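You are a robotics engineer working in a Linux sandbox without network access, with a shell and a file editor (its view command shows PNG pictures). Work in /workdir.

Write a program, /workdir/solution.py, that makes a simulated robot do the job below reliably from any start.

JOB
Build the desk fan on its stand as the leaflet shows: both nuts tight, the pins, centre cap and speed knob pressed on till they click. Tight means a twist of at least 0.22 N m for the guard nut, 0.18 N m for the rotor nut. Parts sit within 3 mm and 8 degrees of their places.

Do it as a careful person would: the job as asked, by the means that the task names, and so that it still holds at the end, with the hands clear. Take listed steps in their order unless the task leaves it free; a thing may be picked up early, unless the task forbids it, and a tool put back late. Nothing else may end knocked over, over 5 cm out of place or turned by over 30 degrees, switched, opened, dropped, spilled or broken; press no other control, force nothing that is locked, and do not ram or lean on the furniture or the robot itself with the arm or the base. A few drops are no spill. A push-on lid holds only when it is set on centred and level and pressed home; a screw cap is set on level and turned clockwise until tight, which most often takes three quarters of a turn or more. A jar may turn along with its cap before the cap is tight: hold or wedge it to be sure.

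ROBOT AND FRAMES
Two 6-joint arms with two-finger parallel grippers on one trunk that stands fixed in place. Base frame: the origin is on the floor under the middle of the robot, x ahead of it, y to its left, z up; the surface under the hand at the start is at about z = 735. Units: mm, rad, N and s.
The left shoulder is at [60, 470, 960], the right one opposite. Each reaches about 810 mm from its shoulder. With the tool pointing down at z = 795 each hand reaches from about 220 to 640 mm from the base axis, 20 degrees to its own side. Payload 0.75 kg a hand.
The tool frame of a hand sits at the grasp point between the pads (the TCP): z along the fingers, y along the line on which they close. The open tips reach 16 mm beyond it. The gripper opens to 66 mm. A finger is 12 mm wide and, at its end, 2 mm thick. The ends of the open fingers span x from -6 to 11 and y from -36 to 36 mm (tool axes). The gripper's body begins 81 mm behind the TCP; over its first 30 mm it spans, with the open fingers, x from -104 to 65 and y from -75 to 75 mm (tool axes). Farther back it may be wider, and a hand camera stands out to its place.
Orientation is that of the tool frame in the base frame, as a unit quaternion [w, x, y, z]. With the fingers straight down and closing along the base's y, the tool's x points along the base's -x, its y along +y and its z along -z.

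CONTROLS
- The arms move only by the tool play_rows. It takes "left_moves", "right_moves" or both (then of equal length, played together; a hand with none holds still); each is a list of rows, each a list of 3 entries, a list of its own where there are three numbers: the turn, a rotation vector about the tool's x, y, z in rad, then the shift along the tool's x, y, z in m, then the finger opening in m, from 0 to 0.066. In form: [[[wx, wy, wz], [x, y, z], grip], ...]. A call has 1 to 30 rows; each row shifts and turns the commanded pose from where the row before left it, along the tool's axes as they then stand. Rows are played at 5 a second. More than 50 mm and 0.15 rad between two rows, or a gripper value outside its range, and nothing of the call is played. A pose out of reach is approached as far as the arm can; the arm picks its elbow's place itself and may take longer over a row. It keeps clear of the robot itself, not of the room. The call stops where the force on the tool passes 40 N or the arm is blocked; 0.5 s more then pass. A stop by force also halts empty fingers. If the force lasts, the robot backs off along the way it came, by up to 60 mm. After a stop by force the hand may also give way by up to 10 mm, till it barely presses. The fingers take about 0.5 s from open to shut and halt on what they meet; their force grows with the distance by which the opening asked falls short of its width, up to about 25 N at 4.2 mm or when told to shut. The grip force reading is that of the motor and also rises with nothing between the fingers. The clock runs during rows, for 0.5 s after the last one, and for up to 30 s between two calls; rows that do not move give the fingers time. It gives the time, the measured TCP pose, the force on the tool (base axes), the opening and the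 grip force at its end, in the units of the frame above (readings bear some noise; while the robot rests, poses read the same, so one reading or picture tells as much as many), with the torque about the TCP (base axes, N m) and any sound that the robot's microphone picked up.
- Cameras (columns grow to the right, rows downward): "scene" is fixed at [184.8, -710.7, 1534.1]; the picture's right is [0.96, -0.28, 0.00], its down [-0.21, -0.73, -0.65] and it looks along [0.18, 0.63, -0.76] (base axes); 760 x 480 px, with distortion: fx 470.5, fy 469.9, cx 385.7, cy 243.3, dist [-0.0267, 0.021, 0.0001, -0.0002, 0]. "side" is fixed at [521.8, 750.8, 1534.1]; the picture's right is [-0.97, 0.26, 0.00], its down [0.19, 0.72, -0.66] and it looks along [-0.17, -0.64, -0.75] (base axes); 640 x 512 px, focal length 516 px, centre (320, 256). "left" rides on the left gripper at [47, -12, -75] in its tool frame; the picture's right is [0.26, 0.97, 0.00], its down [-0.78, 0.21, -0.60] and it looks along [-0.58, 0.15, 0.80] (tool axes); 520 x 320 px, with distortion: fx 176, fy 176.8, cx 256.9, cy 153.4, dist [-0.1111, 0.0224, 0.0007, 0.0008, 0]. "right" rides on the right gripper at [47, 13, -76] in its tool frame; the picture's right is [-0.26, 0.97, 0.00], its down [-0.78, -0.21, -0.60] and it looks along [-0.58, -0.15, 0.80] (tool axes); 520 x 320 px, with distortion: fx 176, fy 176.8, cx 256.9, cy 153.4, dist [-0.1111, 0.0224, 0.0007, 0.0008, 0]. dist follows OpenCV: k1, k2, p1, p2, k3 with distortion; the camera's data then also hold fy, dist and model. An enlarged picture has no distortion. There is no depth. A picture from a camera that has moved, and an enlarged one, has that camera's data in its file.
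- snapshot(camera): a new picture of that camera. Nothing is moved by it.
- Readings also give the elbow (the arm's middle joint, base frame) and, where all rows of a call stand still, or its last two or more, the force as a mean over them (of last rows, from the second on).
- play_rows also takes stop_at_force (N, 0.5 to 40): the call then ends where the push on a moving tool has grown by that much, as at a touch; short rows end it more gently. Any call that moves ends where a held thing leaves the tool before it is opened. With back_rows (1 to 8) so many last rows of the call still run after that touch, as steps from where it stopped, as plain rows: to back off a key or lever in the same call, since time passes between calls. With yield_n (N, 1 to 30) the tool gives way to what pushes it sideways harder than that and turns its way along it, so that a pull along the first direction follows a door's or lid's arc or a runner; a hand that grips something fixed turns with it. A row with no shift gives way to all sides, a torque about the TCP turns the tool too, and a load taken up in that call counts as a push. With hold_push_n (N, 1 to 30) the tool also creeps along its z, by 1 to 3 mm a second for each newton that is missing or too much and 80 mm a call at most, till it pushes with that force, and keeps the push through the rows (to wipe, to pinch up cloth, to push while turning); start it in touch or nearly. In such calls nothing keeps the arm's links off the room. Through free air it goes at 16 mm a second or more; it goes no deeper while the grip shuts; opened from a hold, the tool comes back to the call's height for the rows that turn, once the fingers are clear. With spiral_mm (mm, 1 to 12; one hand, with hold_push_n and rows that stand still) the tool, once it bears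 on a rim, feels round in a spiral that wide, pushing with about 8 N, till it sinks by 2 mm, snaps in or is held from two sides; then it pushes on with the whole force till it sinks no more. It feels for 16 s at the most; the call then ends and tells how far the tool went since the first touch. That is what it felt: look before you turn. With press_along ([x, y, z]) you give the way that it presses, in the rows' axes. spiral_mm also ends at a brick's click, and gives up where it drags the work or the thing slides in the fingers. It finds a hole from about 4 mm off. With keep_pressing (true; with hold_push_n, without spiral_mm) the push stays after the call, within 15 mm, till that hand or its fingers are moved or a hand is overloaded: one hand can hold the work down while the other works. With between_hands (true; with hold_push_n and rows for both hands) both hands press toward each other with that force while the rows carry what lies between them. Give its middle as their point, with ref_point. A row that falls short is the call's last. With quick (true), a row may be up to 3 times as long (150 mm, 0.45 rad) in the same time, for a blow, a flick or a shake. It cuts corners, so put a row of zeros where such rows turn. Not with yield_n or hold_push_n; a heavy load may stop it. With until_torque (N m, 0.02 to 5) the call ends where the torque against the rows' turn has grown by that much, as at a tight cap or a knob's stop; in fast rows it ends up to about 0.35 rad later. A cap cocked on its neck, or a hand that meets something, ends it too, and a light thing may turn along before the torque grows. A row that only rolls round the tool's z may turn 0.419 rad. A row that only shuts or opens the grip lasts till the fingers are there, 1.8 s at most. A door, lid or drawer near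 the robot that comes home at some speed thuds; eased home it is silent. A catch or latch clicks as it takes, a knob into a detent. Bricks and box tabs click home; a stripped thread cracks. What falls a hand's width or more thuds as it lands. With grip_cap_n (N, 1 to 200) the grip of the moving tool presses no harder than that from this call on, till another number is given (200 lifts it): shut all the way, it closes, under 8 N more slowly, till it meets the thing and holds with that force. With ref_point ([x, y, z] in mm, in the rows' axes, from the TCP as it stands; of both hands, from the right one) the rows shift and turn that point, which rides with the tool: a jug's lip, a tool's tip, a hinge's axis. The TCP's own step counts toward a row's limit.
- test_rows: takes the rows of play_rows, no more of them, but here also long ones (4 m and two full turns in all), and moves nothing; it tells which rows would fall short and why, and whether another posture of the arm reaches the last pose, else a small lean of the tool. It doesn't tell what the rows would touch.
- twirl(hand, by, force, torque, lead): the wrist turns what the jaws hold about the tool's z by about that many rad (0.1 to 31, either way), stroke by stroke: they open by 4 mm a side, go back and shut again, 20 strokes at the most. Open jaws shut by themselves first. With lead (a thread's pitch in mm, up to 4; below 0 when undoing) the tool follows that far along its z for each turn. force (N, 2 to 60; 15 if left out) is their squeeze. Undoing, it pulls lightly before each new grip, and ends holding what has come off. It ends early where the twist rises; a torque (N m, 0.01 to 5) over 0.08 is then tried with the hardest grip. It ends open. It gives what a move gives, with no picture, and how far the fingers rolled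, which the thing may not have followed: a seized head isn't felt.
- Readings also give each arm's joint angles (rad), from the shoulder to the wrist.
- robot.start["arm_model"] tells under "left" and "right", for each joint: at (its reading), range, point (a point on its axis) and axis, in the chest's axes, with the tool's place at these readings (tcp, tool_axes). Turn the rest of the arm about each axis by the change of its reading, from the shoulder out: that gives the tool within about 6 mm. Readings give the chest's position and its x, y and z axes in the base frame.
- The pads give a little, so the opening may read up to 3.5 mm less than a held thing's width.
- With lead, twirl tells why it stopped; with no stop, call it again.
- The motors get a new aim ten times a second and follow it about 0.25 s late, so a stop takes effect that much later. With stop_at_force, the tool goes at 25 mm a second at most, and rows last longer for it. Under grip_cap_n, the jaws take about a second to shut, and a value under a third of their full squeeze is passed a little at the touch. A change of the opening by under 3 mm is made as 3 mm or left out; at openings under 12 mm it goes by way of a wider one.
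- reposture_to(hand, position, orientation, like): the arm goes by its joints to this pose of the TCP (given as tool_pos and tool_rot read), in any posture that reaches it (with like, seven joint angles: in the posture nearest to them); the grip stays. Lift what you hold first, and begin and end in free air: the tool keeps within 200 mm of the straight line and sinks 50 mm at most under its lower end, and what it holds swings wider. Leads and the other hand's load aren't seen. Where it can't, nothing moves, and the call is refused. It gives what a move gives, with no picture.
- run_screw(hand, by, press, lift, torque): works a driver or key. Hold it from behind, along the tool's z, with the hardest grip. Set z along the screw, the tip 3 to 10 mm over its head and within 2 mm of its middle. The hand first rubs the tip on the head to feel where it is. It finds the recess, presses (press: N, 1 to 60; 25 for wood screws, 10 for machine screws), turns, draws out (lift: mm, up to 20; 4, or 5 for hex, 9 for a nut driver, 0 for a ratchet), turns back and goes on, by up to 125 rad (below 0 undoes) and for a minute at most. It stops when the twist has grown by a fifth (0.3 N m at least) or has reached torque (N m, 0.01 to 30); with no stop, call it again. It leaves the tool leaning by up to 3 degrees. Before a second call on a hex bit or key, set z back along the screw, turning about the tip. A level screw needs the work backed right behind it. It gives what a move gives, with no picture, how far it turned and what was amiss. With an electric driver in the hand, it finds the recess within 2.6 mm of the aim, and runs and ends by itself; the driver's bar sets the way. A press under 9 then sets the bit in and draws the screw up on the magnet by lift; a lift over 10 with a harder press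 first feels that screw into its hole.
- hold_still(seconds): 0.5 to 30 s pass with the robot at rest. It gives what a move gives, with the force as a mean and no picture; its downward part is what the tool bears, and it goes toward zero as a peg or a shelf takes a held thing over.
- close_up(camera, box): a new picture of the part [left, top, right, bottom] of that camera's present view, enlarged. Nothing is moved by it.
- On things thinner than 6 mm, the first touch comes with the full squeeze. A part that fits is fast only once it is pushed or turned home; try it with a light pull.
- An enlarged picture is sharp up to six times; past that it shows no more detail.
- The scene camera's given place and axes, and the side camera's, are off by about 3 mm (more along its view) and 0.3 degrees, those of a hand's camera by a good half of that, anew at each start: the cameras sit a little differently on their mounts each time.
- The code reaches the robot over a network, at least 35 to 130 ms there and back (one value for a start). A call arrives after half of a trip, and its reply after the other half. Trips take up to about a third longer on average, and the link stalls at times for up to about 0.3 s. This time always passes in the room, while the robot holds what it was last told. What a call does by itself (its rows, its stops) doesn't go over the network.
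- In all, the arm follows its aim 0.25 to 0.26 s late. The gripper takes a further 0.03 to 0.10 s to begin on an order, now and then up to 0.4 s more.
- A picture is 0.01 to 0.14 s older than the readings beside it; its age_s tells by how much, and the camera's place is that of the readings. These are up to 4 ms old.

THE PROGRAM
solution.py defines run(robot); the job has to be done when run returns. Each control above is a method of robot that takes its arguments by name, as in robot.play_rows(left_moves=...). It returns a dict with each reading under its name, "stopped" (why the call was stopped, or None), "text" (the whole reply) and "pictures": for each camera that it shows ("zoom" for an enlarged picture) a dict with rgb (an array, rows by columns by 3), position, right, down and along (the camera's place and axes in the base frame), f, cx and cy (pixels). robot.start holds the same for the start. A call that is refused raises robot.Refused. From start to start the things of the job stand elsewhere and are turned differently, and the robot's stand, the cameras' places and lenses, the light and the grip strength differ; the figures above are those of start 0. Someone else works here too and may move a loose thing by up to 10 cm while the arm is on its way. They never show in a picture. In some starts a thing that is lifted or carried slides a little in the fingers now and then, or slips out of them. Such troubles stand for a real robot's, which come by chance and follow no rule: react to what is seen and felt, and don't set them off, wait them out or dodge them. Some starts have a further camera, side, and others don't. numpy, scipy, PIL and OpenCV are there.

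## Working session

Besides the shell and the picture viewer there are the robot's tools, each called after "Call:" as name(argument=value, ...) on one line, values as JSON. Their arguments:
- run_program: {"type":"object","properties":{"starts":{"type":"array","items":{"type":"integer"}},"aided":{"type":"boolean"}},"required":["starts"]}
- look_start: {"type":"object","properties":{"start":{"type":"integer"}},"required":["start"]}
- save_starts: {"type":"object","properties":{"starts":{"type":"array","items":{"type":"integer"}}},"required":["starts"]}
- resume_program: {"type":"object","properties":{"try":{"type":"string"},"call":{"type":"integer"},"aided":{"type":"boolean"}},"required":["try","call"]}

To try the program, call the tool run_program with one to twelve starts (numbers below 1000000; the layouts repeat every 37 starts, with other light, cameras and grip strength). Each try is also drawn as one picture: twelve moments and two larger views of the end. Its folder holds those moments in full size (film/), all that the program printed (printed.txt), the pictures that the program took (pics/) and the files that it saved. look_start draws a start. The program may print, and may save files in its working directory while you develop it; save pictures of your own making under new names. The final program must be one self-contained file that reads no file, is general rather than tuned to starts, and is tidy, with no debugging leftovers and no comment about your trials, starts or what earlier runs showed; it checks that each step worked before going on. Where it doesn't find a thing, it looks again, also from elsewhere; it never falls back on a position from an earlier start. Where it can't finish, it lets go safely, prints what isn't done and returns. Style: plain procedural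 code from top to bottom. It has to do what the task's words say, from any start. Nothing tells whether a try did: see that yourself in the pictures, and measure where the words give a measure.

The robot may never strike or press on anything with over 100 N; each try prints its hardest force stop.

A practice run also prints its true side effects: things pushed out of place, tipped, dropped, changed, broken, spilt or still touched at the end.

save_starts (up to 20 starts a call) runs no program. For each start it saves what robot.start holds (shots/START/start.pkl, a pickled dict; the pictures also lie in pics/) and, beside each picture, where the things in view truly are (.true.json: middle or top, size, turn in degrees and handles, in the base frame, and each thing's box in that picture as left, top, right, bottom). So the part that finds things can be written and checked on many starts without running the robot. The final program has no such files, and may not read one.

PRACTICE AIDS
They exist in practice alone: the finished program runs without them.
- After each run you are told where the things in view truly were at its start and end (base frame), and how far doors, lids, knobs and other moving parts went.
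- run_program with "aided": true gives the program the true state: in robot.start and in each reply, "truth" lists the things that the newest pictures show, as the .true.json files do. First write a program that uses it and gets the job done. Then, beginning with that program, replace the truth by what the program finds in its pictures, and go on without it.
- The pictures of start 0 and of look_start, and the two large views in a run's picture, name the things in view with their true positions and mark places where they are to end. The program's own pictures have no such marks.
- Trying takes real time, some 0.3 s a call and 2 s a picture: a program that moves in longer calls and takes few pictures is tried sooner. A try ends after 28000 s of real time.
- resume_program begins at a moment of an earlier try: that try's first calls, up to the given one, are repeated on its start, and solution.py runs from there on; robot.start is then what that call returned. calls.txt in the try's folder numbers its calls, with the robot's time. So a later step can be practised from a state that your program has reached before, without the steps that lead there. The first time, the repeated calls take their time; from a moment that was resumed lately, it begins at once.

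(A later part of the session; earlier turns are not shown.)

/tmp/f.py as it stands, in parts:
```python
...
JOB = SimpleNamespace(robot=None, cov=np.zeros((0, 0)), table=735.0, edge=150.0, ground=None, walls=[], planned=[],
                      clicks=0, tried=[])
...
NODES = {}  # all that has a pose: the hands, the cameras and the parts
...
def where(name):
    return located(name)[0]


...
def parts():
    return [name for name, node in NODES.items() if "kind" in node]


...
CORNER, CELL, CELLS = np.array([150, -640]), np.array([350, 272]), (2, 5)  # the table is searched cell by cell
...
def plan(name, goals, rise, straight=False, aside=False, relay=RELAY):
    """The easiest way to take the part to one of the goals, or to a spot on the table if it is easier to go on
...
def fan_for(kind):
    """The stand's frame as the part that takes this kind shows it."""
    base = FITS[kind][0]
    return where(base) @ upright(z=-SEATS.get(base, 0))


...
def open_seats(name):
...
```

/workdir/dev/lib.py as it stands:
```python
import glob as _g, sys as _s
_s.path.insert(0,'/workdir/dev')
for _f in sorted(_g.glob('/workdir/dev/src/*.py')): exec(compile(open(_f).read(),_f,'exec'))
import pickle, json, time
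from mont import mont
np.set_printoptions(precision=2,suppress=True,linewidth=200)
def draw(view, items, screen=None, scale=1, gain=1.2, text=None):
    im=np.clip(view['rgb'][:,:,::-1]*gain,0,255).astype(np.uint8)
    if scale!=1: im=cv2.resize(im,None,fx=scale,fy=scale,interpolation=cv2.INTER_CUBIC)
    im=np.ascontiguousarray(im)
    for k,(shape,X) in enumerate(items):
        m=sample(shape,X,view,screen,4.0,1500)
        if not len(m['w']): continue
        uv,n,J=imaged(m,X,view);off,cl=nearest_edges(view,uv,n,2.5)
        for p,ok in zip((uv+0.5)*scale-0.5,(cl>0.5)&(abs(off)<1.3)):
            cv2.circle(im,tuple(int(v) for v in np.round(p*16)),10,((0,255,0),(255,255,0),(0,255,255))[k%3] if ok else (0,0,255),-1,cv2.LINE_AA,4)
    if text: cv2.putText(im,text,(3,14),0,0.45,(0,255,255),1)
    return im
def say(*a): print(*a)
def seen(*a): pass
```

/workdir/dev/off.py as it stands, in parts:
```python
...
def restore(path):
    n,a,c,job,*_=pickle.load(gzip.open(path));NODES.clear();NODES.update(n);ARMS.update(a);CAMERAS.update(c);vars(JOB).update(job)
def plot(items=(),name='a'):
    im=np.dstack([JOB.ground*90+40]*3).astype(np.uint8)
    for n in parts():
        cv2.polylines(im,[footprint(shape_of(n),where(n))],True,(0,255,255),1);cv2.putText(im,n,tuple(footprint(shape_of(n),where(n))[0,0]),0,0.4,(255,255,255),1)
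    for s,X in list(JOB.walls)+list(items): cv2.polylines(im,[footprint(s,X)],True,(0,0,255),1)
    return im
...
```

```bash
cd /workdir && cat dev/src/80_mounting.py dev/src/85_nuts.py dev/src/90_job.py
```

```text
# ---------------------------------------------------------------- mounting a part

# kind: the part that takes it, and its heights on the stand where it meets something narrow
FITS = {"knob": ("stand", 28.2), "rear guard": ("stand", 97.7), "guard nut": ("stand", 109.5),
        "spacer": ("stand", 167, 136.4), "hub": ("stand", 167, 136.4), "blade": ("hub", 138.9),
        "cover": ("stand", 167, 155), "rotor nut": ("stand", 167), "front guard": ("rear guard", 139),
        "pin": ("front guard", 158.8), "cap": ("front guard", 201.3)}
FIRMLY = (7, 11, 15, 19, 23, 27, 30, 33)  # N
IN_THE_GRIP = {"knob": FIRMLY[:5], "cap": FIRMLY[:5], "pin": FIRMLY[:1]}  # what they bear without slipping


def fan_for(kind):
    """The stand's frame as the part that takes this kind shows it."""
    base = FITS[kind][0]
    return where(base) @ upright(z=-SEATS.get(base, 0))


def height_of(name):
    return (inv(fan_for(NODES[name]["kind"])) @ where(name))[2, 3]


def open_seats(name):
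    kind = NODES[name]["kind"]
    seats = seats_for(kind)
    for other in mounted():
        if other != name and NODES[other]["kind"] == kind:
            seats = seats[norm((fan_for(kind) @ seats - where(other))[:, :3, 3], axis=1) > 12]
    return seats


def tool_for(name, seat, height):
    """The tool's pose that holds the part over its seat, at this height on the stand."""
    return fan_for(NODES[name]["kind"]) @ raised(seat, height - seat[2, 3]) @ inv(NODES[name]["pose"])


def look_at_fan(cameras, *names):
    """Looks how the stand has shifted, and at these parts."""
    loosen("stand", on_top(1, 0.5))
    guard = [name for name in mounted() if name in ("rear guard", "front guard")][-1:]
    for last in (False, True):
        found = [look(camera, "stand", on_top(4, 4), on_top(10, 15), least=0.66) for camera in cameras]
        if any(found) or last or not any(search_near(c, "stand", 45, 0.68) for c in cameras if c not in HANDS):
            break
    for camera, name in itertools.product(cameras, dict.fromkeys(guard + list(names))):
        if name != "stand":
            look(camera, name, *[] if any(found) else [on_top(2, 1.5)])


def nearest_seat(name):
    seats = open_seats(name)
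    misses = fan_for(NODES[name]["kind"]) @ seats - where(name)
    return seats[norm(misses[:, :3] * [30, 30, 30, 1], axis=(1, 2)).argmin()]


def off_seat(name):
    """How far the part is from the nearest seat: mm sideways, mm too high, and degrees."""
    miss = inv(fan_for(NODES[name]["kind"]) @ nearest_seat(name)) @ where(name)
    angle = lean_of(miss) if NODES[name]["kind"] in ROUND else norm(rotvec(miss))
    return norm(miss[:2, 3]), miss[2, 3], angle / DEG


def suppose_in_place(name, parent):
    """For a part that has left the fingers at its place: it most likely stands in there."""
    kind = NODES[name]["kind"]
    base = FITS[kind][0]
    put_node(name, base, inv(where(base)) @ fan_for(kind) @ raised(nearest_seat(name), 3), spread((1, 1, 3), 3))
    hang(name, parent)


def bring(name):
    """Fetches the part and holds it over its place. Gives the hand and the seat."""
    kind = NODES[name]["kind"]
    (base, gate, *_), seats = FITS[kind], open_seats(name)
    proud = 4 * (kind == "pin")  # the fingers leave a pin before it is pressed home
    way = fetch(name, raised(fan_for(kind) @ seats, proud), gate - SEATS[kind] - proud + 22, kind in TIGHT)
    hand, seat = way["hand"], seats[way["index"]]
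    for rise in (max(25, 160 - gate) if kind != "knob" else 25, 0):
        above = column(hand, tool_for(name, seat, gate + 18), rise)
        if not above:
            raise Trouble(f"out of the {hand} arm's reach")
        travel(hand, true_tool(hand, above[-1]))
        check_load(hand, name)
        look_at_fan([*fixed_cameras(), hand], base, name)
    return hand, seat


def line_up(hand, name, seat, gate):
    """Holds the part just over its way in."""
    if height_of(name) < gate + 3:
        slide_to(hand, raised(where(hand), gate + 9 - height_of(name)), 4)
    slide_to(hand, tool_for(name, seat, gate + 6), 5, rest=1)
    check_load(hand, name)
    look_at_fan([hand], FITS[NODES[name]["kind"]][0])
    settle(hand, tool_for(name, seat, gate + 2.5), (0.6, 1.2, 0.8), NODES[name]["pose"][:3, 3])
    say("lined up", off_seat(name)[0] < 0.7, rel(name))  # dev


def press_down(hand, name, forces, height):
    press(hand, NODES[name]["pose"][:3, 3], forces, height_of(name) - height)


def feel_round(hand):
    """Feels in a spiral for the way in."""
    arm, down = ARMS[hand], (-where(hand)[2, :3]).tolist()
    if not send(hand, [arm["aim"]] * 5, hold_push_n=8, spiral_mm=3, press_along=down)["stopped"]:
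        send(hand, [arm["aim"]] * 8, hold_push_n=1, press_along=down)
        arm["aim"] = arm["q"] + SAG


def enter(hand, name, seat, gate):
    """Gets the part past a narrow place."""
    inside = max(gate - 2.5, seat[2, 3] + 1.5)
    for _ in range(4):
        line_up(hand, name, seat, gate)
        push_to(hand, tool_for(name, seat, max(gate - 5.5, seat[2, 3] - 2)), 2)
        say("pushed", rel(name))  # dev
        press_down(hand, name, (4,), inside)
        if height_of(name) > inside and not JOB.clicks and name != "rear guard":  # held by its rim, it would tip
            feel_round(hand)
            say("spiral", rel(name))  # dev
            press_down(hand, name, (4,), inside)
        if JOB.clicks:
            return
        check_load(hand, name)
        look_at_fan([hand], FITS[NODES[name]["kind"]][0])
        aside, _, angle = off_seat(name)
        say("load", rel(name), np.array(off_seat(name)))  # dev
        if height_of(name) < inside + 0.5 and aside < 3 + max(inside - height_of(name), 0) / 4 and angle < 9:
            return
    raise Trouble(f"the {name} does not go in")


def release(hand, name):
    bear(hand, 0)
    let_go(hand, name, FITS[NODES[name]["kind"]][0])
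    if off_seat(name)[1] < -2:
        suppose_in_place(name, NODES[name]["parent"])


def check_seat(hand, name):
    """Looks whether the part sits as it should, unless a click or its twist has shown that. One that has yet to click
    only has to stand in its place."""
    kind = NODES[name]["kind"]
    base = FITS[kind][0]
    loosen(name, spread((0.5, 0.5, 2), 1))
    look_at_fan([*fixed_cameras(), hand], base)
    found = [look(camera, name, spread(3, 6)) for camera in (hand, *fixed_cameras())]
    say("DONE", rel(name), np.array(off_seat(name)), [bool(f) for f in found])  # dev
    allowed = (3, 9, 12) if kind in CLICKING else (2.4, 1.8, 6.5)
    if not (JOB.clicks or kind in TIGHT or any(found) and (np.abs(off_seat(name)) < allowed).all()):
        hang(name, None)
        raise Trouble(f"the {name} does not sit right")
    if JOB.clicks or kind not in CLICKING:
        seat = inv(where(base)) @ fan_for(kind) @ nearest_seat(name)
        pin_down(name, base, seat, spread((0.4, 0.4, 1), (0.7, 0.7, 1e3 if kind in ROUND else 1.5)))


def top_of(name):
    return frame(apply(where(name), (0, 0, shape_of(name)["edges"][:, 2].max())))


def press_home(name):
    """Presses on the middle of the part with the shut fingertips."""
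    touches = np.array([pointing((0, 0, 0), turn * PI / 12, tilt * DEG) @ frame(-NAIL)
                        for turn in range(24) for tilt in TILTS])
    cost = holding_costs(top_of(name)[None], touches, np.zeros(len(touches)), standing(name), 20)
    cost += np.array([[[0.7 * is_parked(hand)]] for hand in HANDS])
    if cost.min() == np.inf:
        raise Trouble(f"no way to press on the {name}")
    h, _, g = np.unravel_index(cost.argmin(), cost.shape)
    hand, touch = HANDS[h], touches[g]
    say("PLAN press", hand, "cost %.2f" % cost.min(), np.arccos(-touch[2, 2]) / DEG)  # dev
    park(other_hand(hand))
    travel(hand, raised(top_of(name) @ touch, 20), 0)
    look_at_fan([hand], name)
    slide_to(hand, raised(top_of(name) @ touch, 3.5), 5)
    settle(hand, raised(top_of(name) @ touch, 3.5), (0.9, 1.5, 3), NAIL)
    push_to(hand, raised(top_of(name) @ touch, -2))
    say("down", apply(where(hand), NAIL) - top_of(name)[:3, 3])  # dev
    JOB.tried.append((hand, where(hand)))
    press(hand, NAIL, FIRMLY, off_seat(name)[1] + 6, top_of(name)[:3, 3])
    bear(hand, 0)
    draw_up(hand, 30)
    loosen(name, spread((0, 0, 4), 2))
    return hand


def put_on(name):
    kind = NODES[name]["kind"]
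    hand, seat = bring(name)
    for gate in FITS[kind][1:]:
        if gate == FITS[kind][1] or height_of(name) > gate - 2.5:
            enter(hand, name, seat, gate)
    if not JOB.clicks and (kind in CLICKING or height_of(name) > SEATS[kind] + 1.2):
        push_to(hand, tool_for(name, seat, SEATS[kind] - 1))
        say("down", rel(name))  # dev
        press_down(hand, name, IN_THE_GRIP.get(kind, (3, 7)), SEATS[kind] + (-2.5 if kind in CLICKING else 0.7))
    if kind == "front guard":  # its lugs have to lie right over those of the rear guard
        settle(hand, tool_for(name, seat, SEATS[kind] + 1), (0.6, 1, 0.4), NODES[name]["pose"][:3, 3])
    if kind == "pin" and not JOB.clicks and height_of(name) > SEATS[kind] + 5.5:  # it may stand on the lower lug
        feel_round(hand)
        say("spiral", rel(name))  # dev
    release(hand, name)
    check_seat(hand, name)


def click_on(name):
    if name not in mounted():
        put_on(name)
    for _ in range(2):
        if not JOB.clicks:
            check_seat(press_home(name), name)
    if not JOB.clicks:
        if off_seat(name)[1] > 4.5:  # it has not caught yet, so it can be taken off again
            hang(name, None)
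        raise Trouble(f"the {name} did not click")


# ---------------------------------------------------------------- the nuts

STROKE = 2.85  # the wrist rolls from so far on one side to so far on the other
STEADYING = {"guard nut": 11, "rotor nut": 7}  # N; the harder the press on a nut, the sooner the fingers slip round it


def rolled(hand):
    return -SIDE[hand] * ARMS[hand]["q"][5]


def roll(hand, by, step, **options):
    """Rolls the wrist, clockwise seen from the hand. Gives whether it was stopped."""
    arm, n = ARMS[hand], int(np.ceil(abs(by) / step + 1e-6))
    for k in range(0, n, 30):
        rows = [[[0, 0, by / n], [0, 0, 0], arm["opening"] / 1000]] * min(30, n - k)
        reply = JOB.robot.play_rows(**{hand + "_moves": rows}, **options)
        take_readings(reply)
        arm["aim"] = arm["q"] if reply["stopped"] else arm["aim"] - np.eye(6)[5] * SIDE[hand] * by / n * len(rows)
        if reply["stopped"]:
            return True
    return False


def regrip(hand, name):
    """Lets go, rolls back above the nut, looks how high it stands and takes it anew."""
    width, height, clearance = GRIPS[name]
    on_shaft = upright(z=max(height_of(name), SEATS[name]))
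    bear(hand, 0)
    let_go(hand, name, "stand", 12 * (ARMS[hand]["width"] > 5))  # fingers that have lost it stay shut beside it
    put_node(name, "stand", on_shaft, spread((0.3, 0.3, 2), 0.5))
    ARMS[hand]["opening"] = width + 2 * clearance
    roll(hand, -STROKE - rolled(hand), 0.41)
    rebase(hand)
    look_at_fan([hand, *fixed_cameras()], name)
    say("NUT", rel(name), rel("stand", None))  # dev
    T = where("stand") @ tips_at((0, 0, height_of(name) + height), 0, 0) @ frame((2.5, 0, 0))
    T = T @ upright(yaw=yaw_of(inv(T) @ where(hand)))
    slide_to(hand, raised(T, shape_of(name)["edges"][:, 2].max() - height + 4), 8)
    slide_to(hand, T, 5)
    for _ in range(2):
        if settle(hand, T, (1.2, 1.5, 1.2)):
            break
    set_fingers(hand, 0, 3)
    say("regrip", gap(where(hand), T)[:3], ARMS[hand]["width"])  # dev
    hang(name, hand)
    if ARMS[hand]["width"] < width - 8:
        raise Trouble(f"the fingers did not close on the {name}")


def tighten(hand, name, force, margin):
    """Turns the nut on in small steps, and presses on it so that the stand does not turn along. The twist counts only
    while the fingertips are clear of what is under the nut."""
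    bear(hand, force, (0, 0, TIP[2]))
    twists = [0]
    for _ in range(22):
        roll(hand, 0.03, 0.015)
        twists.append(-ARMS[hand]["twist"])
        say("twist", round(twists[-1], 2), round(apply(inv(where("stand")) @ where(hand), TIP)[2] - SEATS[name], 1))  # dev
        if apply(inv(where("stand")) @ where(hand), TIP)[2] < SEATS[name] + 2.5:
            break
        if min(twists[-2:]) > TIGHT[name] + margin:
            return True
    return False


def screw_on(name):
    if name in mounted():
        way = plan(name, where(name)[None], 20, True, relay=np.inf)
        hand = way["hand"]
        if way["cost"] == np.inf:
            raise Trouble(f"no way to take hold of the {name}")
        grasp(name, way)
    else:
        hand, seat = bring(name)
        enter(hand, name, seat, FITS[name][1])
    force, margin = STEADYING[name], 0.12
    for _ in range(24):
        high, stand = height_of(name) - SEATS[name], where("stand")
        if high > 2.2:
            push_to(hand, raised(where(hand), -2.5))
            roll(hand, STROKE - rolled(hand), 0.35, until_torque=0.2)
        elif roll(hand, max(STROKE - 0.7 - rolled(hand), 0), 0.1, until_torque=0.1) and high < 1.5:
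            if tighten(hand, name, force, margin):
                release(hand, name)
                return check_seat(hand, name)
            margin = max(margin - 0.02, 0.06)
        say("stroke", round(high, 1), round(rolled(hand), 2), ARMS[hand]["width"])  # dev
        regrip(hand, name)
        if wrap(yaw_of(where("stand")) - yaw_of(stand)) < -6 * DEG:
            force = min(force + 3, 20)
    raise Trouble(f"the {name} does not get tight")


# ---------------------------------------------------------------- when a step fails

def is_fast(name):
    """Whether the part cannot be lifted off where it is."""
    if name in TIGHT:
        aside, high, _ = off_seat(name)
        return aside < 6 and -6 < high < 7.5
    return name == "stand" or JOB.clicks > 0


def is_at_its_place(name):
    return FITS[NODES[name]["kind"]][0] in ["stand", *mounted()] and off_seat(name)[0] < 15


def set_down(hand, name):
    """Puts what the hand holds on the table, the way it rested before; failing that, lowers it there as it is."""
    for X, leave in ((NODES[name]["rest"], put_down), (touching_table(name, (0, 0, 0)), lower)):
        spot = spot_for(hand, name, X)
        if spot is not None:
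            return leave(hand, name, spot)
    raise Trouble(f"no room to put the {name} down")


def free_hands():
    """Sets down what the hands still hold and draws them back."""
    for hand in HANDS:
        name = held_by(hand)
        bear(hand, 0)
        if name and not is_fast(name) and ARMS[hand]["width"] > 1:
            draw_up(hand, 40)
            if ARMS[hand]["width"] > 1:
                set_down(hand, name)
        name = held_by(hand)
        set_fingers(hand, min(ARMS[hand]["width"] + 12, 66), 3)
        if name and is_fast(name):
            hang(name, None if name == "stand" else FITS[NODES[name]["kind"]][0])
        elif name and is_at_its_place(name):
            suppose_in_place(name, None)
        elif name:
            del NODES[name]
        if not is_parked(hand):
            draw_up(hand, 60)
    for hand in HANDS:
        park(hand)


def take_stock():
    """Looks whether the stand and the parts on the table are where they were, and searches for those that are not."""
    look_at_fan(fixed_cameras())
    gone = [name for name in loose_parts() if where(name)[2, 3] < JOB.table + 15
            and not any(look(camera, name, least=0.65) for camera in fixed_cameras())]
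    gone += [name for name in STEPS if name not in NODES]
    say("GONE", gone)  # dev
    if gone:
        find(gone)


def attempt(step, name):
    """Does the step; after any trouble it clears the hands, looks around and begins the step anew."""
    last, JOB.clicks = None, 0
    for _ in range(6):
        try:
            if last:
                free_hands()
            if last and JOB.ground is not None:
                take_stock()
            return step(name)
        except Exception as trouble:
            say("TROUBLE", trouble if isinstance(trouble, Trouble) else traceback.format_exc())  # dev
            last = trouble
            JOB.tried += [(hand, where(hand)) for hand in HANDS]
    raise Trouble(last)


# ---------------------------------------------------------------- the job

STEPS = [name for kind in ("stand", *SEATS) for name in names_of(kind)]  # the leaflet's order


def carry_out(name):
    if JOB.ground is None:
        survey()
        checkpoint("survey")  # dev
    if name == "stand" or name in STEPS[:3] and norm(gap(where("stand"), JOB.planned[0][1]) * NEAR) > 35:
        place_stand()
    if name == "stand":
        return
    if name not in NODES and find([name]):
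        raise Trouble(f"could not find the {name}")
    if JOB.clicks:
        return suppose_in_place(name, FITS[NODES[name]["kind"]][0])
    if name == "rear guard":
        plan_fan(where("stand"))
        make_room([other for other in loose_parts() if other != name], JOB.planned, 25)
    (screw_on if name in TIGHT else click_on if NODES[name]["kind"] in CLICKING else put_on)(name)


def run(robot):
    begin(robot)
    for done, name in enumerate(STEPS):
        try:
            say("=====", name)  # dev
            attempt(carry_out, name)
            checkpoint(name)  # dev
        except Trouble as trouble:
            print(f"Stopped because {trouble}. Not done: {', '.join(STEPS[done:])}.")
            break
    else:
        print("The fan is built.")
    try:
        free_hands()
    except Exception as trouble:
        print(f"The hands could not be drawn back: {trouble}.")
```

```bash
cd /workdir && cat dev/src/50_motion.py dev/src/55_looking.py dev/off.py; cat /tmp/a.py; cat dev/exp/r1.py 2>/dev/null || cat exp/r1.py
```

```text
# ---------------------------------------------------------------- moving an arm

# the joints that a small correction may move together
JOINT_SETS = ([0, 1, 2, 3, 4, 5], [0, 2, 3, 4, 5], [0, 1, 3, 4, 5], [0, 3, 4, 5], [0, 2, 5], [2, 4], [0, 5])


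def joints_to(hand, T, slack=0.0):
    """What the joints will read when the tool truly stands at T; NaN where they pass their limits by over slack."""
    q = joints_for(hand, T @ inv(NODES[hand]["pose"])) - NODES[hand + " arm"]["pose"]
    return np.where(((q > LOWEST - slack) & (q < HIGHEST + slack)).all(-1, keepdims=True), q, np.nan)


def true_tool(hand, q):
    return tool_at(hand, q + NODES[hand + " arm"]["pose"]) @ NODES[hand]["pose"]


def between(A, B, step=10.0):
    """Poses on the straight way from A to B, without A."""
    way = gap(A, B)
    n = int(np.ceil(max(norm(way[:3]) / step, norm(way[3:]) * 250 / step, 1e-6)))
    return [nudged(A, way * k / n) for k in range(1, n + 1)]


def send(hand, aims, opening=None, **options):
    """Plays joint aims, split into rows that are short enough."""
    arm, rows = ARMS[hand], []
    arm["opening"] = arm["opening"] if opening is None else opening
    for aim in aims:
        for n in itertools.count(1):
            poses = [tool_at(hand, arm["aim"] + (aim - arm["aim"]) * k / n) for k in range(n + 1)]
            piece = [row_between(A, B, arm["opening"]) for A, B in zip(poses, poses[1:])]
            if all(norm(turn) < 0.145 and norm(shift) < 0.045 for turn, shift, _ in piece):
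                break
        rows, arm["aim"] = rows + piece, aim
    for k in range(0, len(rows), 30):
        reply = JOB.robot.play_rows(**{hand + "_moves": rows[k:k + 30]}, **options)
        take_readings(reply)
        if reply["stopped"]:
            arm["aim"] = arm["q"]
            break
    return reply


def rebase(hand, known=False):
    """In free air the aim lies within the joints' play, on a side that may be known; all beyond is drift."""
    arm, play = ARMS[hand], play_at(ARMS[hand]["q"])
    arm["side"] = np.where(known, arm["side"], np.clip((arm["aim"] - arm["q"] - SAG) / play, -1, 1))
    arm["aim"] = arm["q"] + SAG + arm["side"] * play


def lead(hand, path, opening=None, rest=0):
    """Leads the joints along a path of readings, with aims that are ahead of it by their play."""
    arm, aims = ARMS[hand], []
    for last, q in zip([arm["q"]] + path, path):
        arm["side"] = arm["side"] + np.clip(abs(q - last) / 0.002, 0, 1) * (np.sign(q - last) - arm["side"])
        aims.append(q + SAG + arm["side"] * play_at(q))
    return send(hand, aims + aims[-1:] * rest, opening)


def follow(hand, path, opening=None, rest=0):
    """Moves through free air."""
    arm, start = ARMS[hand], ARMS[hand]["q"]
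    reply = lead(hand, path, opening, rest)
    if reply["stopped"]:
        raise Trouble(f"the {hand} arm was stopped: {reply['stopped']}")
    if len(path) == 1:
        arm["side"] = np.sign(arm["q"] - start)
    unlikely = np.maximum(play_at(arm["q"]) - arm["side"] * (arm["aim"] - arm["q"] - SAG), 0)
    rebase(hand, abs(arm["q"] - start) > 0.0015 + 0.25 * unlikely)
    if "out of reach" in reply["text"] and norm(gap(tool_at(hand, arm["q"]), tool_at(hand, path[-1]))[:3]) > 5:
        raise Trouble(f"the {hand} arm fell short")


def path_through(hand, poses):
    path = joints_to(hand, np.array(poses), 0.06)
    if np.isnan(path).any():
        raise Trouble(f"out of the {hand} arm's reach")
    return list(path)


def slide_to(hand, T, step=15.0, opening=None, rest=0):
    return follow(hand, path_through(hand, between(where(hand), T, step)), opening, rest)


def push_to(hand, T, step=3.0):
    """Like slide_to, but the tool may be held back on its way."""
    lead(hand, path_through(hand, between(where(hand), T, step)), rest=1)


def bear(hand, force, point=TIP, sideways=(0, 0)):
    """Makes the soft joints press this point of the tool down, and sideways, with so many N and with nothing else."""
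    arm = ARMS[hand]
    J = jacobian(hand, arm["q"], apply(tool_at(hand, arm["q"]), point))[:3]
    twist = np.r_[sideways, -force] @ J / 1000 / STIFFNESS
    arm["side"] = np.clip(2 * twist / play_at(arm["q"]), -1, 1)
    aim = arm["q"] + SAG + arm["side"] * play_at(arm["q"]) + twist
    rows = 1 + int(norm(gap(tool_at(hand, arm["aim"]), tool_at(hand, aim))[:3]) / 6)
    return send(hand, [*np.linspace(arm["aim"], aim, rows + 1)[1:], aim])


def press(hand, point, forces, sink, over=None):
    """Bears down with one force after the other, till something clicks, or the tool's point has sunk by so many mm
    or slips aside. The point may be kept over a place."""
    start = apply(where(hand), point)
    for force in forces:
        now = apply(where(hand), point)
        astray = (now - (start if over is None else over))[:2]
        if JOB.clicks or start[2] - now[2] >= sink or norm(astray) > 4:
            break
        if bear(hand, force, point, -1.2 * astray * (over is not None))["stopped"]:
            break
        say("bear", force, ARMS[hand]["force"], apply(where(hand), point) - (start if over is None else over))  # dev


def settle(hand, T, within=(0.7, 1.5, 0.8), point=(0, 0, 0)):
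    """Corrects the tool until its point is at T within so many mm sideways, mm in height and degrees. Gives up where
    something holds the tool up."""
    arm, heights = ARMS[hand], [0, 0]
    weights = 1 / np.array([within[0]] * 2 + [within[1]] + [within[2] * DEG] * 3)
    for _ in range(6):
        miss = gap(where(hand) @ frame(point), T @ frame(point))
        if norm(miss[:3]) > 20:
            raise Trouble(f"the {hand} hand is far from where it should be")
        if norm(miss[:2]) < within[0] and abs(miss[2]) < within[1] and norm(miss[3:]) < within[2] * DEG:
            return True
        heights.append(-miss[2])
        if min(heights[-3:]) > within[1] and heights[-1] > 0.7 * heights[-3]:
            break
        miss[2] *= not -within[1] < miss[2] < 0
        J = jacobian(hand, arm["q"], apply(tool_at(hand, arm["q"]), point)) * weights[:, None]
        steps, costs = np.zeros((len(JOINT_SETS), 6)), []
        for step, free in zip(steps, JOINT_SETS):
            step[free] = np.linalg.solve(J[:, free].T @ J[:, free] + np.eye(len(free)) / 0.03 ** 2,
                                         J[:, free].T @ (miss * weights))
            doubt = (0.15 * play_at(arm["q"]) * abs(np.sign(step) - arm["side"]) + 0.0004) * (step != 0)
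            costs.append(norm(miss * weights - J @ step) ** 2 + norm(J * doubt) ** 2)
        follow(hand, [arm["q"] + 0.8 * steps[np.argmin(costs)]])
    return False


def set_fingers(hand, opening, wait=2, **options):
    return send(hand, [ARMS[hand]["aim"]] * wait, opening, **options)


# ---------------------------------------------------------------- looking

def shape_of(name):
    return SHAPES[NODES[name]["kind"]]


def parts():
    return [name for name, node in NODES.items() if "kind" in node]


def mounted():
    return [name for name in parts() if NODES[name]["parent"] not in (None, *HANDS)]


def corners_of(name):
    return apply(where(name), shape_of(name)["edges"][:, :3])


def whole_view(camera):
    return dict(CAMERAS[camera], pose=where(camera + " camera"))


def zoom(camera, points, margin=0.0):
    """An enlarged picture of the points and margin mm around them, or None if they are out of view."""
    view = whole_view(camera)
    depth = apply(inv(view["pose"]), points)[:, 2]
    uv = project(view, points)[depth > 20]
    if not in_view(view, uv).any():
        return None
    pad = view["f"] * margin / depth[depth > 20].min()
    low, high = np.clip(uv.min(0) - pad, 0, view["size"]), np.clip(uv.max(0) + pad, 0, view["size"])
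    half = view["size"] * np.clip(((high - low) / view["size"]).max(), 1 / 6, 1) / 2
    middle = np.clip((low + high) / 2, half, view["size"] - half)
    box = [int(round(v)) for v in (*(middle - half), *(middle + half))]
    picture = JOB.robot.close_up(camera=camera, box=box)["pictures"]["zoom"]
    return dict(view_of(picture, view["pose"]), camera=camera)


def arm_shape(hand):
    """The arm's links and the gripper's body, as far as they hide things from another camera."""
    shape, body = new_shape(), new_shape()
    T, points, _ = linkage(hand, ARMS[hand]["q"] + NODES[hand + " arm"]["pose"])
    for a, b, r in ((points[0] - (0, 0, 150), points[0], 70), (points[0], points[2], 55), (points[2], points[3], 40),
                    (apply(T, (0, 0, -235)), apply(T, (0, 0, -110)), 42)):
        add_tube(shape, a, b, r)
    for x0, x1, y in ((-30, 30, 76), (-106, 65, 25)):
        add_block(body, rectangle(x0, x1, -y, y, -81), (0, 0, -60))
    return joined((shape, np.eye(4)), (body, T))


def robot_parts(camera):
    """The pairs of shape and pose with which the robot may hide things from the camera."""
    return ([(finger_shape(ARMS[hand]["width"]), where(hand)) for hand in HANDS]
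            + [(arm_shape(hand), np.eye(4)) for hand in HANDS if hand != camera])


def screen_for(name, view):
    """All else that may hide the part in this view."""
    eye, target = view["pose"][:3, 3], where(name)[:3, 3]
    placed = robot_parts(view["camera"])
    for other in parts():
        X = where(other)
        share = np.clip((X[:3, 3] - target) @ (eye - target) / norm(eye - target) ** 2, 0, 1)
        sizes = sum(norm(shape_of(n)["edges"][:, :3], axis=1).max() for n in (name, other))
        if other != name and norm(target + share * (eye - target) - X[:3, 3]) < sizes:
            placed.append((shape_of(other), X))
    return joined(*placed)


def measure(name, view, drifts=(), least=0.62, shape=None):
    """Fits the part in the view and, if it is clearly there, takes that in. Where it fits badly, the part may
    have moved by one of the drifts. Gives the fit, or None."""
    if view is None:
        return None
    view["pose"] = where(view["camera"] + " camera")
    X, A = relative(name, view["camera"] + " camera")
    distance = norm(X[:3, 3] - view["pose"][:3, 3])
    sight = unit(X[:3, 3] - view["pose"][:3, 3])
    size = np.ptp((shape or shape_of(name))["edges"][:, :3], axis=0).max()
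    noise = spread(0.12, max(0.15, 20 / size))
    noise[:3, :3] += np.outer(sight, sight) * (max(0.003, 0.25 / size) * distance) ** 2
    if NODES[name].get("kind") in ROUND:
        noise[3:, 3:] += np.outer(X[:3, 2], X[:3, 2]) * 0.1 ** 2
    screen, best = None if shape else screen_for(name, view), {"match": -1}
    for drift in (np.zeros((6, 6)), *drifts):
        cov = A @ JOB.cov @ A.T + turned(drift, where(NODES[name]["parent"])[:3, :3])
        found = fit(shape or shape_of(name), X, 1.5 * cov + noise, [view], screen)
        if best["match"] < 0 or found["match"] > best["match"] + 0.05 or best["surprise"] > 30:
            best = dict(found, drift=drift)
        if best["count"] <= 25 or best["match"] > 0.8 and best["surprise"] < 30:
            break
    NODES[name]["hidden"] = best["count"] <= 25
    good = best["match"] > least and best["count"] > 25 and best["surprise"] < 40
    seen(name, view, shape or shape_of(name), best, screen, good, X)  # dev
    if good:
        loosen(name, best["drift"])
        damp = np.linalg.inv(np.eye(6) + best["info"] @ noise)
        learn(relative(name, view["camera"] + " camera")[1], damp @ best["info"], damp @ best["pull"])
    return best if good else None


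def look(camera, name, *drifts, least=0.62):
    A = relative(name, camera + " camera")[1]
    doubt = np.sqrt(np.trace((A @ JOB.cov @ A.T + sum(drifts[:1]))[:3, :3]))
    return measure(name, zoom(camera, corners_of(name), 3 + 2 * doubt), drifts, least)


def on_top(mm, deg):
    """How a thing may drift that stays on what it rests on."""
    return spread((mm, mm, 0), (0, 0, deg))


def fixed_cameras():
    return [camera for camera in CAMERAS if camera not in HANDS]


def find_own_fingers(hand):
    """Where the hand's camera sits, from the outline of the open fingers."""
    shape = dict(finger_shape(ARMS[hand]["width"]), blocks=[])
    return measure(hand, zoom(hand, apply(where(hand), shape["edges"][:, :3]), 3), (), 0.6, shape)


# offline: restore a checkpoint and stub the robot
from lib import *
import gzip
def restore(path):
    n,a,c,job,*_=pickle.load(gzip.open(path));NODES.clear();NODES.update(n);ARMS.update(a);CAMERAS.update(c);vars(JOB).update(job)
def plot(items=(),name='a'):
    im=np.dstack([JOB.ground*90+40]*3).astype(np.uint8)
    for n in parts():
        cv2.polylines(im,[footprint(shape_of(n),where(n))],True,(0,255,255),1);cv2.putText(im,n,tuple(footprint(shape_of(n),where(n))[0,0]),0,0.4,(255,255,255),1)
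    for s,X in list(JOB.walls)+list(items): cv2.polylines(im,[footprint(s,X)],True,(0,0,255),1)
    return im
def pic(path):
    j=json.load(open(path[:-3]+'json'));j['rgb']=cv2.imread(path)[:,:,::-1].copy();return j
def last_scan(run,cam='scene'):
    fs=sorted(glob.glob(run+'/pics/*_zoom.png'));X=where(cam+' camera');t=[]
    for f in fs[::-1]:
        j=json.load(open(f[:-3]+'json'))
        if norm(np.array(j['position'])-X[:3,3])<20: t.append(view_of(pic(f),X))
        elif t: break
    return top_view(cam,X[:3,3],t[:10])
import glob
import sys;sys.path.insert(0,'/workdir/dev')
from off import *
np.set_printoptions(precision=2,suppress=True,linewidth=200)
for run,ck,name in (('043_start12','pin_3','pin 4'),('043_start165','pin_1','pin 2'),('043_start202','pin_3','pin 4')):
    restore(f'/workdir/runs/{run}/ck_{ck}.pkl.gz');JOB.tried=[]
    print(where(name)[:3,3],where(name)[:3,2],where('rack')[:3,3],yaw_of(where('rack'))/DEG,JOB.edge)
    kind='pin';seats=open_seats(name)
    way=plan(name,raised(fan_for(kind)@seats,4),31.5)
    T=where(name)@way['grip'];q=joints_to(way['hand'],T)
    print(way['hand'],way['cost'],way['width'],q,T[:3,3],T[:3,2],arm_cost(way['hand'],T,35),crowding(way['hand'],T,way['opening'],obstacles(way['hand'],standing()),35))
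    balls=hand_balls(way['opening']);loc=balls.copy();wanted=np.clip(2+0.12*(15-balls[:,2]),2,14);balls[:,:3]=apply(T,balls[:,:3])
    for nm,th in [('robot',obstacles(way['hand'],[]))]+[(n,obstacles(way['hand'],[(shape_of(n),where(n))])[:-1]) for n in parts()]:
        r=room_around(balls,th);k=np.argsort(r/wanted)[:2]
        if r.min()<20: print(nm,[(loc[i].tolist(),float(round(r[i],1)),balls[i,:3].round().tolist()) for i in k])
def resume(robot,path,steps):
    restore(robot,path)
    for name in steps:
        say('=====',name);attempt(carry_out,name);checkpoint(name)
    free_hands()
def main(robot): resume(robot,'/workdir/runs/028_start41/ck_front_guard.pkl.gz',STEPS[-5:])
```

```bash
cd /workdir && export OMP_NUM_THREADS=1 && cat > /tmp/b.py <<'E'
import sys;sys.path.insert(0,'/workdir/dev')
from off import *
np.set_printoptions(precision=2,suppress=True,linewidth=200)
restore('/workdir/runs/043_start10/ck_cover.pkl.gz');JOB.tried=[]
for n in parts(): print(n,where(n)[:3,3],NODES[n]['parent'])
im=plot();cv2.imwrite('/workdir/view/a.png',im)
print(CORNER,im.shape)
name='rotor nut'
t=time.time()
way=plan(name,fan_for(name)@open_seats(name),35,True);print(way['cost'],way['hand'],way['final'],way['goal'][:3,3],time.time()-t)
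way=plan(name,fan_for(name)@open_seats(name),35,False);print(way['cost'],way['hand'],way['final'],way['goal'][:3,3],way['grip'][2,2],time.time()-t)
E
python /tmp/b.py; RUN=043 dev/S 10 "===== rotor nut" 40; python /tmp/a.py; grep -n "SITE\|ASIDE" runs/043_start10/log.txt
```

```text
stand [375.36 -88.08 735.05] None
rear guard [375.81 -87.6  829.82] stand
front guard [ 600.86 -399.1   734.82] None
rack [ 375.15 -442.49  735.  ] None
cover [374.73 -87.89 874.35] stand
blade 1 [358.92 -91.55 860.2 ] hub
blade 2 [391.59 -85.43 860.41] hub
blade 3 [ 377.81 -104.63  860.33] hub
blade 4 [372.11 -71.38 860.37] hub
cap [380.28 373.67 735.  ] None
hub [375.21 -88.12 855.93] stand
guard nut [375.27 -87.94 833.29] stand
rotor nut [392.91 198.66 735.  ] None
knob [ 397.47 -198.14  755.03] stand
spacer [375.49 -87.78 845.79] stand
pin 1 [302.4   37.94 741.4 ] None
pin 2 [ 470.7  -315.81  741.45] None
pin 3 [ 328.66 -382.66  741.45] None
pin 4 [ 419.34 -388.06  741.45] None
[ 150 -640] (700, 1360, 3)
1.5508208873362326 left False [375.59 185.8  735.  ] 4.179533004760742
1.1658982201367614 left True [375.08 -87.73 888.85] -0.882947592858927 4.5877954959869385
===== rotor nut
PLAN rotor nut left cost 1.55 False [376. 186. 735.] tilt [0. 0.]
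grip rotor nut 26.3 [0.08 1.45 0.08]
PLAN rotor nut left cost 3.02 False [375. 185. 735.] tilt [0. 0.]
grip rotor nut 25.2 [0.71 0.88 0.85]
PLAN rotor nut left cost 4.52 False [376. 186. 735.] tilt [0. 0.]
grip rotor nut 26.3 [-0.75  0.62 -0.26]
PLAN rotor nut left cost 6.02 False [375. 185. 735.] tilt [0. 0.]
grip rotor nut 25.8 [-0.19  1.3   0.41]
TROUBLE no way to bring the rotor nut to its place
GONE []
PLAN rotor nut left cost 1.59 False [376. 186. 735.] tilt [0. 0.]
grip rotor nut 26.3 [ 0.69 -0.64  1.02]
PLAN rotor nut left cost 3.09 False [375. 185. 735.] tilt [0. 0.]
grip rotor nut 26.6 [-0.6  -0.82 -0.4 ]
PLAN rotor nut left cost 4.58 False [376. 185. 735.] tilt [0. 0.]
grip rotor nut 26.6 [ 1.07 -0.43 -0.39]
PLAN rotor nut left cost 6.08 False [375. 186. 735.] tilt [0. 0.]
grip rotor nut 26.6 [ 0.03  1.31 -0.05]
TROUBLE no way to bring the rotor nut to its place
GONE []
PLAN rotor nut left cost 1.66 False [375. 186. 735.] tilt [0. 0.]
grip rotor nut 25.8 [-2.05  0.47  0.47]
PLAN rotor nut left cost 3.16 False [376. 185. 735.] tilt [0. 0.]
grip rotor nut 26.3 [-1.23  0.35 -0.35]
PLAN rotor nut left cost 4.65 False [376. 185. 735.] tilt [0. 0.]
grip rotor nut 26.9 [-0.74  0.23 -0.44]
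PLAN rotor nut left cost 6.15 False [375. 186. 735.] tilt [0. 0.]
grip rotor nut 26.9 [ 0.7  -0.63  0.58]
TROUBLE no way to bring the rotor nut to its place
GONE []
PLAN rotor nut left cost 1.72 False [376. 185. 735.] tilt [0. 0.]
grip rotor nut 26.9 [ 0.36  0.73 -0.78]
PLAN rotor nut left cost 3.22 False [376. 185. 735.] tilt [0. 0.]
grip rotor nut 25.5 [-0.82 -0.59  0.71]
PLAN rotor nut left cost 4.72 False [376. 185. 735.] tilt [0. 0.]
grip rotor nut 26.9 [ 1.17 -0.16  0.33]
PLAN rotor nut left cost 6.21 False [376. 185. 735.] tilt [0. 0.]
grip rotor nut 26.3 [-0.77  0.13  0.25]
TROUBLE no way to bring the rotor nut to its place
[ 226.9  -369.48  741.45] [0.79 0.61 0.  ] [ 323.82 -389.76  735.  ] 0.27118199213896826 205
right 10.36088747755939 13.0 [ 0.57  0.35  2.4  -0.05  0.72 -0.02] [ 238.35 -360.62  752.57] [-0.24 -0.19 -0.95] 0.19929868251763683 5.190036619101301
robot [([16.0, 60.0, -97.0, 17.0], 14.3, [213.0, -304.0, 850.0]), ([50.0, 12.0, -84.0, 16.0], 15.9, [214.0, -364.0, 848.0])]
rack [([-5.0, -19.3, -9.0, 4.7], 1.4, [256.0, -371.0, 760.0]), ([-3.0, -16.8, 1.0, 3.0], 2.1, [251.0, -372.0, 751.0])]
pin 4 [([16.0, -30.0, -97.0, 17.0], 30.0, [268.0, -375.0, 850.0]), ([16.0, 0.0, -97.0, 17.0], 30.0, [250.0, -352.0, 850.0])]
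[ 229.25 -330.64  741.45] [-0.57  0.82 -0.  ] [ 323.74 -339.65  735.  ] 179.98425386088832 200
right 11.566653670635834 25.0 [0.68 0.38 2.34 0.   0.75 0.03] [ 235.96 -327.16  752.57] [-0.25 -0.18 -0.95] 0.20069233276482779 5.190218992763217
robot [([50.0, 12.0, -84.0, 16.0], 13.4, [211.0, -330.0, 848.0]), ([16.0, 60.0, -97.0, 17.0], 14.7, [214.0, -270.0, 850.0])]
rack [([-5.0, -25.3, -9.0, 4.7], 1.4, [257.0, -344.0, 760.0]), ([-3.0, -22.8, 1.0, 3.0], 1.6, [251.0, -344.0, 751.0])]
pin 2 [([16.0, -30.0, -97.0, 17.0], 30.0, [265.0, -343.0, 850.0]), ([16.0, 0.0, -97.0, 17.0], 30.0, [248.0, -319.0, 850.0])]
[ 228.36 -330.62  741.45] [-0.55  0.84 -0.  ] [ 323.04 -340.62  735.  ] -0.17487027100691177 198
right 13.046123330387323 25.0 [0.67 0.38 2.34 0.01 0.75 0.05] [ 235.16 -327.34  752.57] [-0.26 -0.17 -0.95] 0.20239524049162425 5.190161179908893
robot [([50.0, 12.0, -84.0, 16.0], 12.5, [211.0, -329.0, 848.0]), ([16.0, 60.0, -97.0, 17.0], 15.5, [215.0, -269.0, 850.0])]
rack [([-5.0, -25.3, -9.0, 4.7], 1.4, [255.0, -344.0, 760.0]), ([-3.0, -22.8, 1.0, 3.0], 2.2, [250.0, -345.0, 751.0])]
pin 4 [([16.0, -30.0, -97.0, 17.0], 30.0, [264.0, -344.0, 850.0]), ([16.0, 0.0, -97.0, 17.0], 30.0, [247.0, -319.0, 850.0])]
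48:  40.0 c65 SITE [496.76 -35.02] 2 -> [382. -80.] 15 cost [25.97   inf 25.97] [0.91]
49:  40.0 c65 ASIDE hub right cost 1.82 [ 551. -239.  735.]
57:  74.3 c85 ASIDE blade 1 right cost 2.34 [ 311. -267.  735.]
64:  97.5 c102 ASIDE blade 3 right cost 2.78 [ 598. -177.  735.]
72: 123.1 c124 ASIDE guard nut right cost 2.34 [ 476. -240.  735.]
131: 225.3 c211 ASIDE pin 1 right cost 6.58 [301.  34. 741.]
138: 254.4 c230 ASIDE guard nut right cost 2.17 [ 476. -240.  735.]
```

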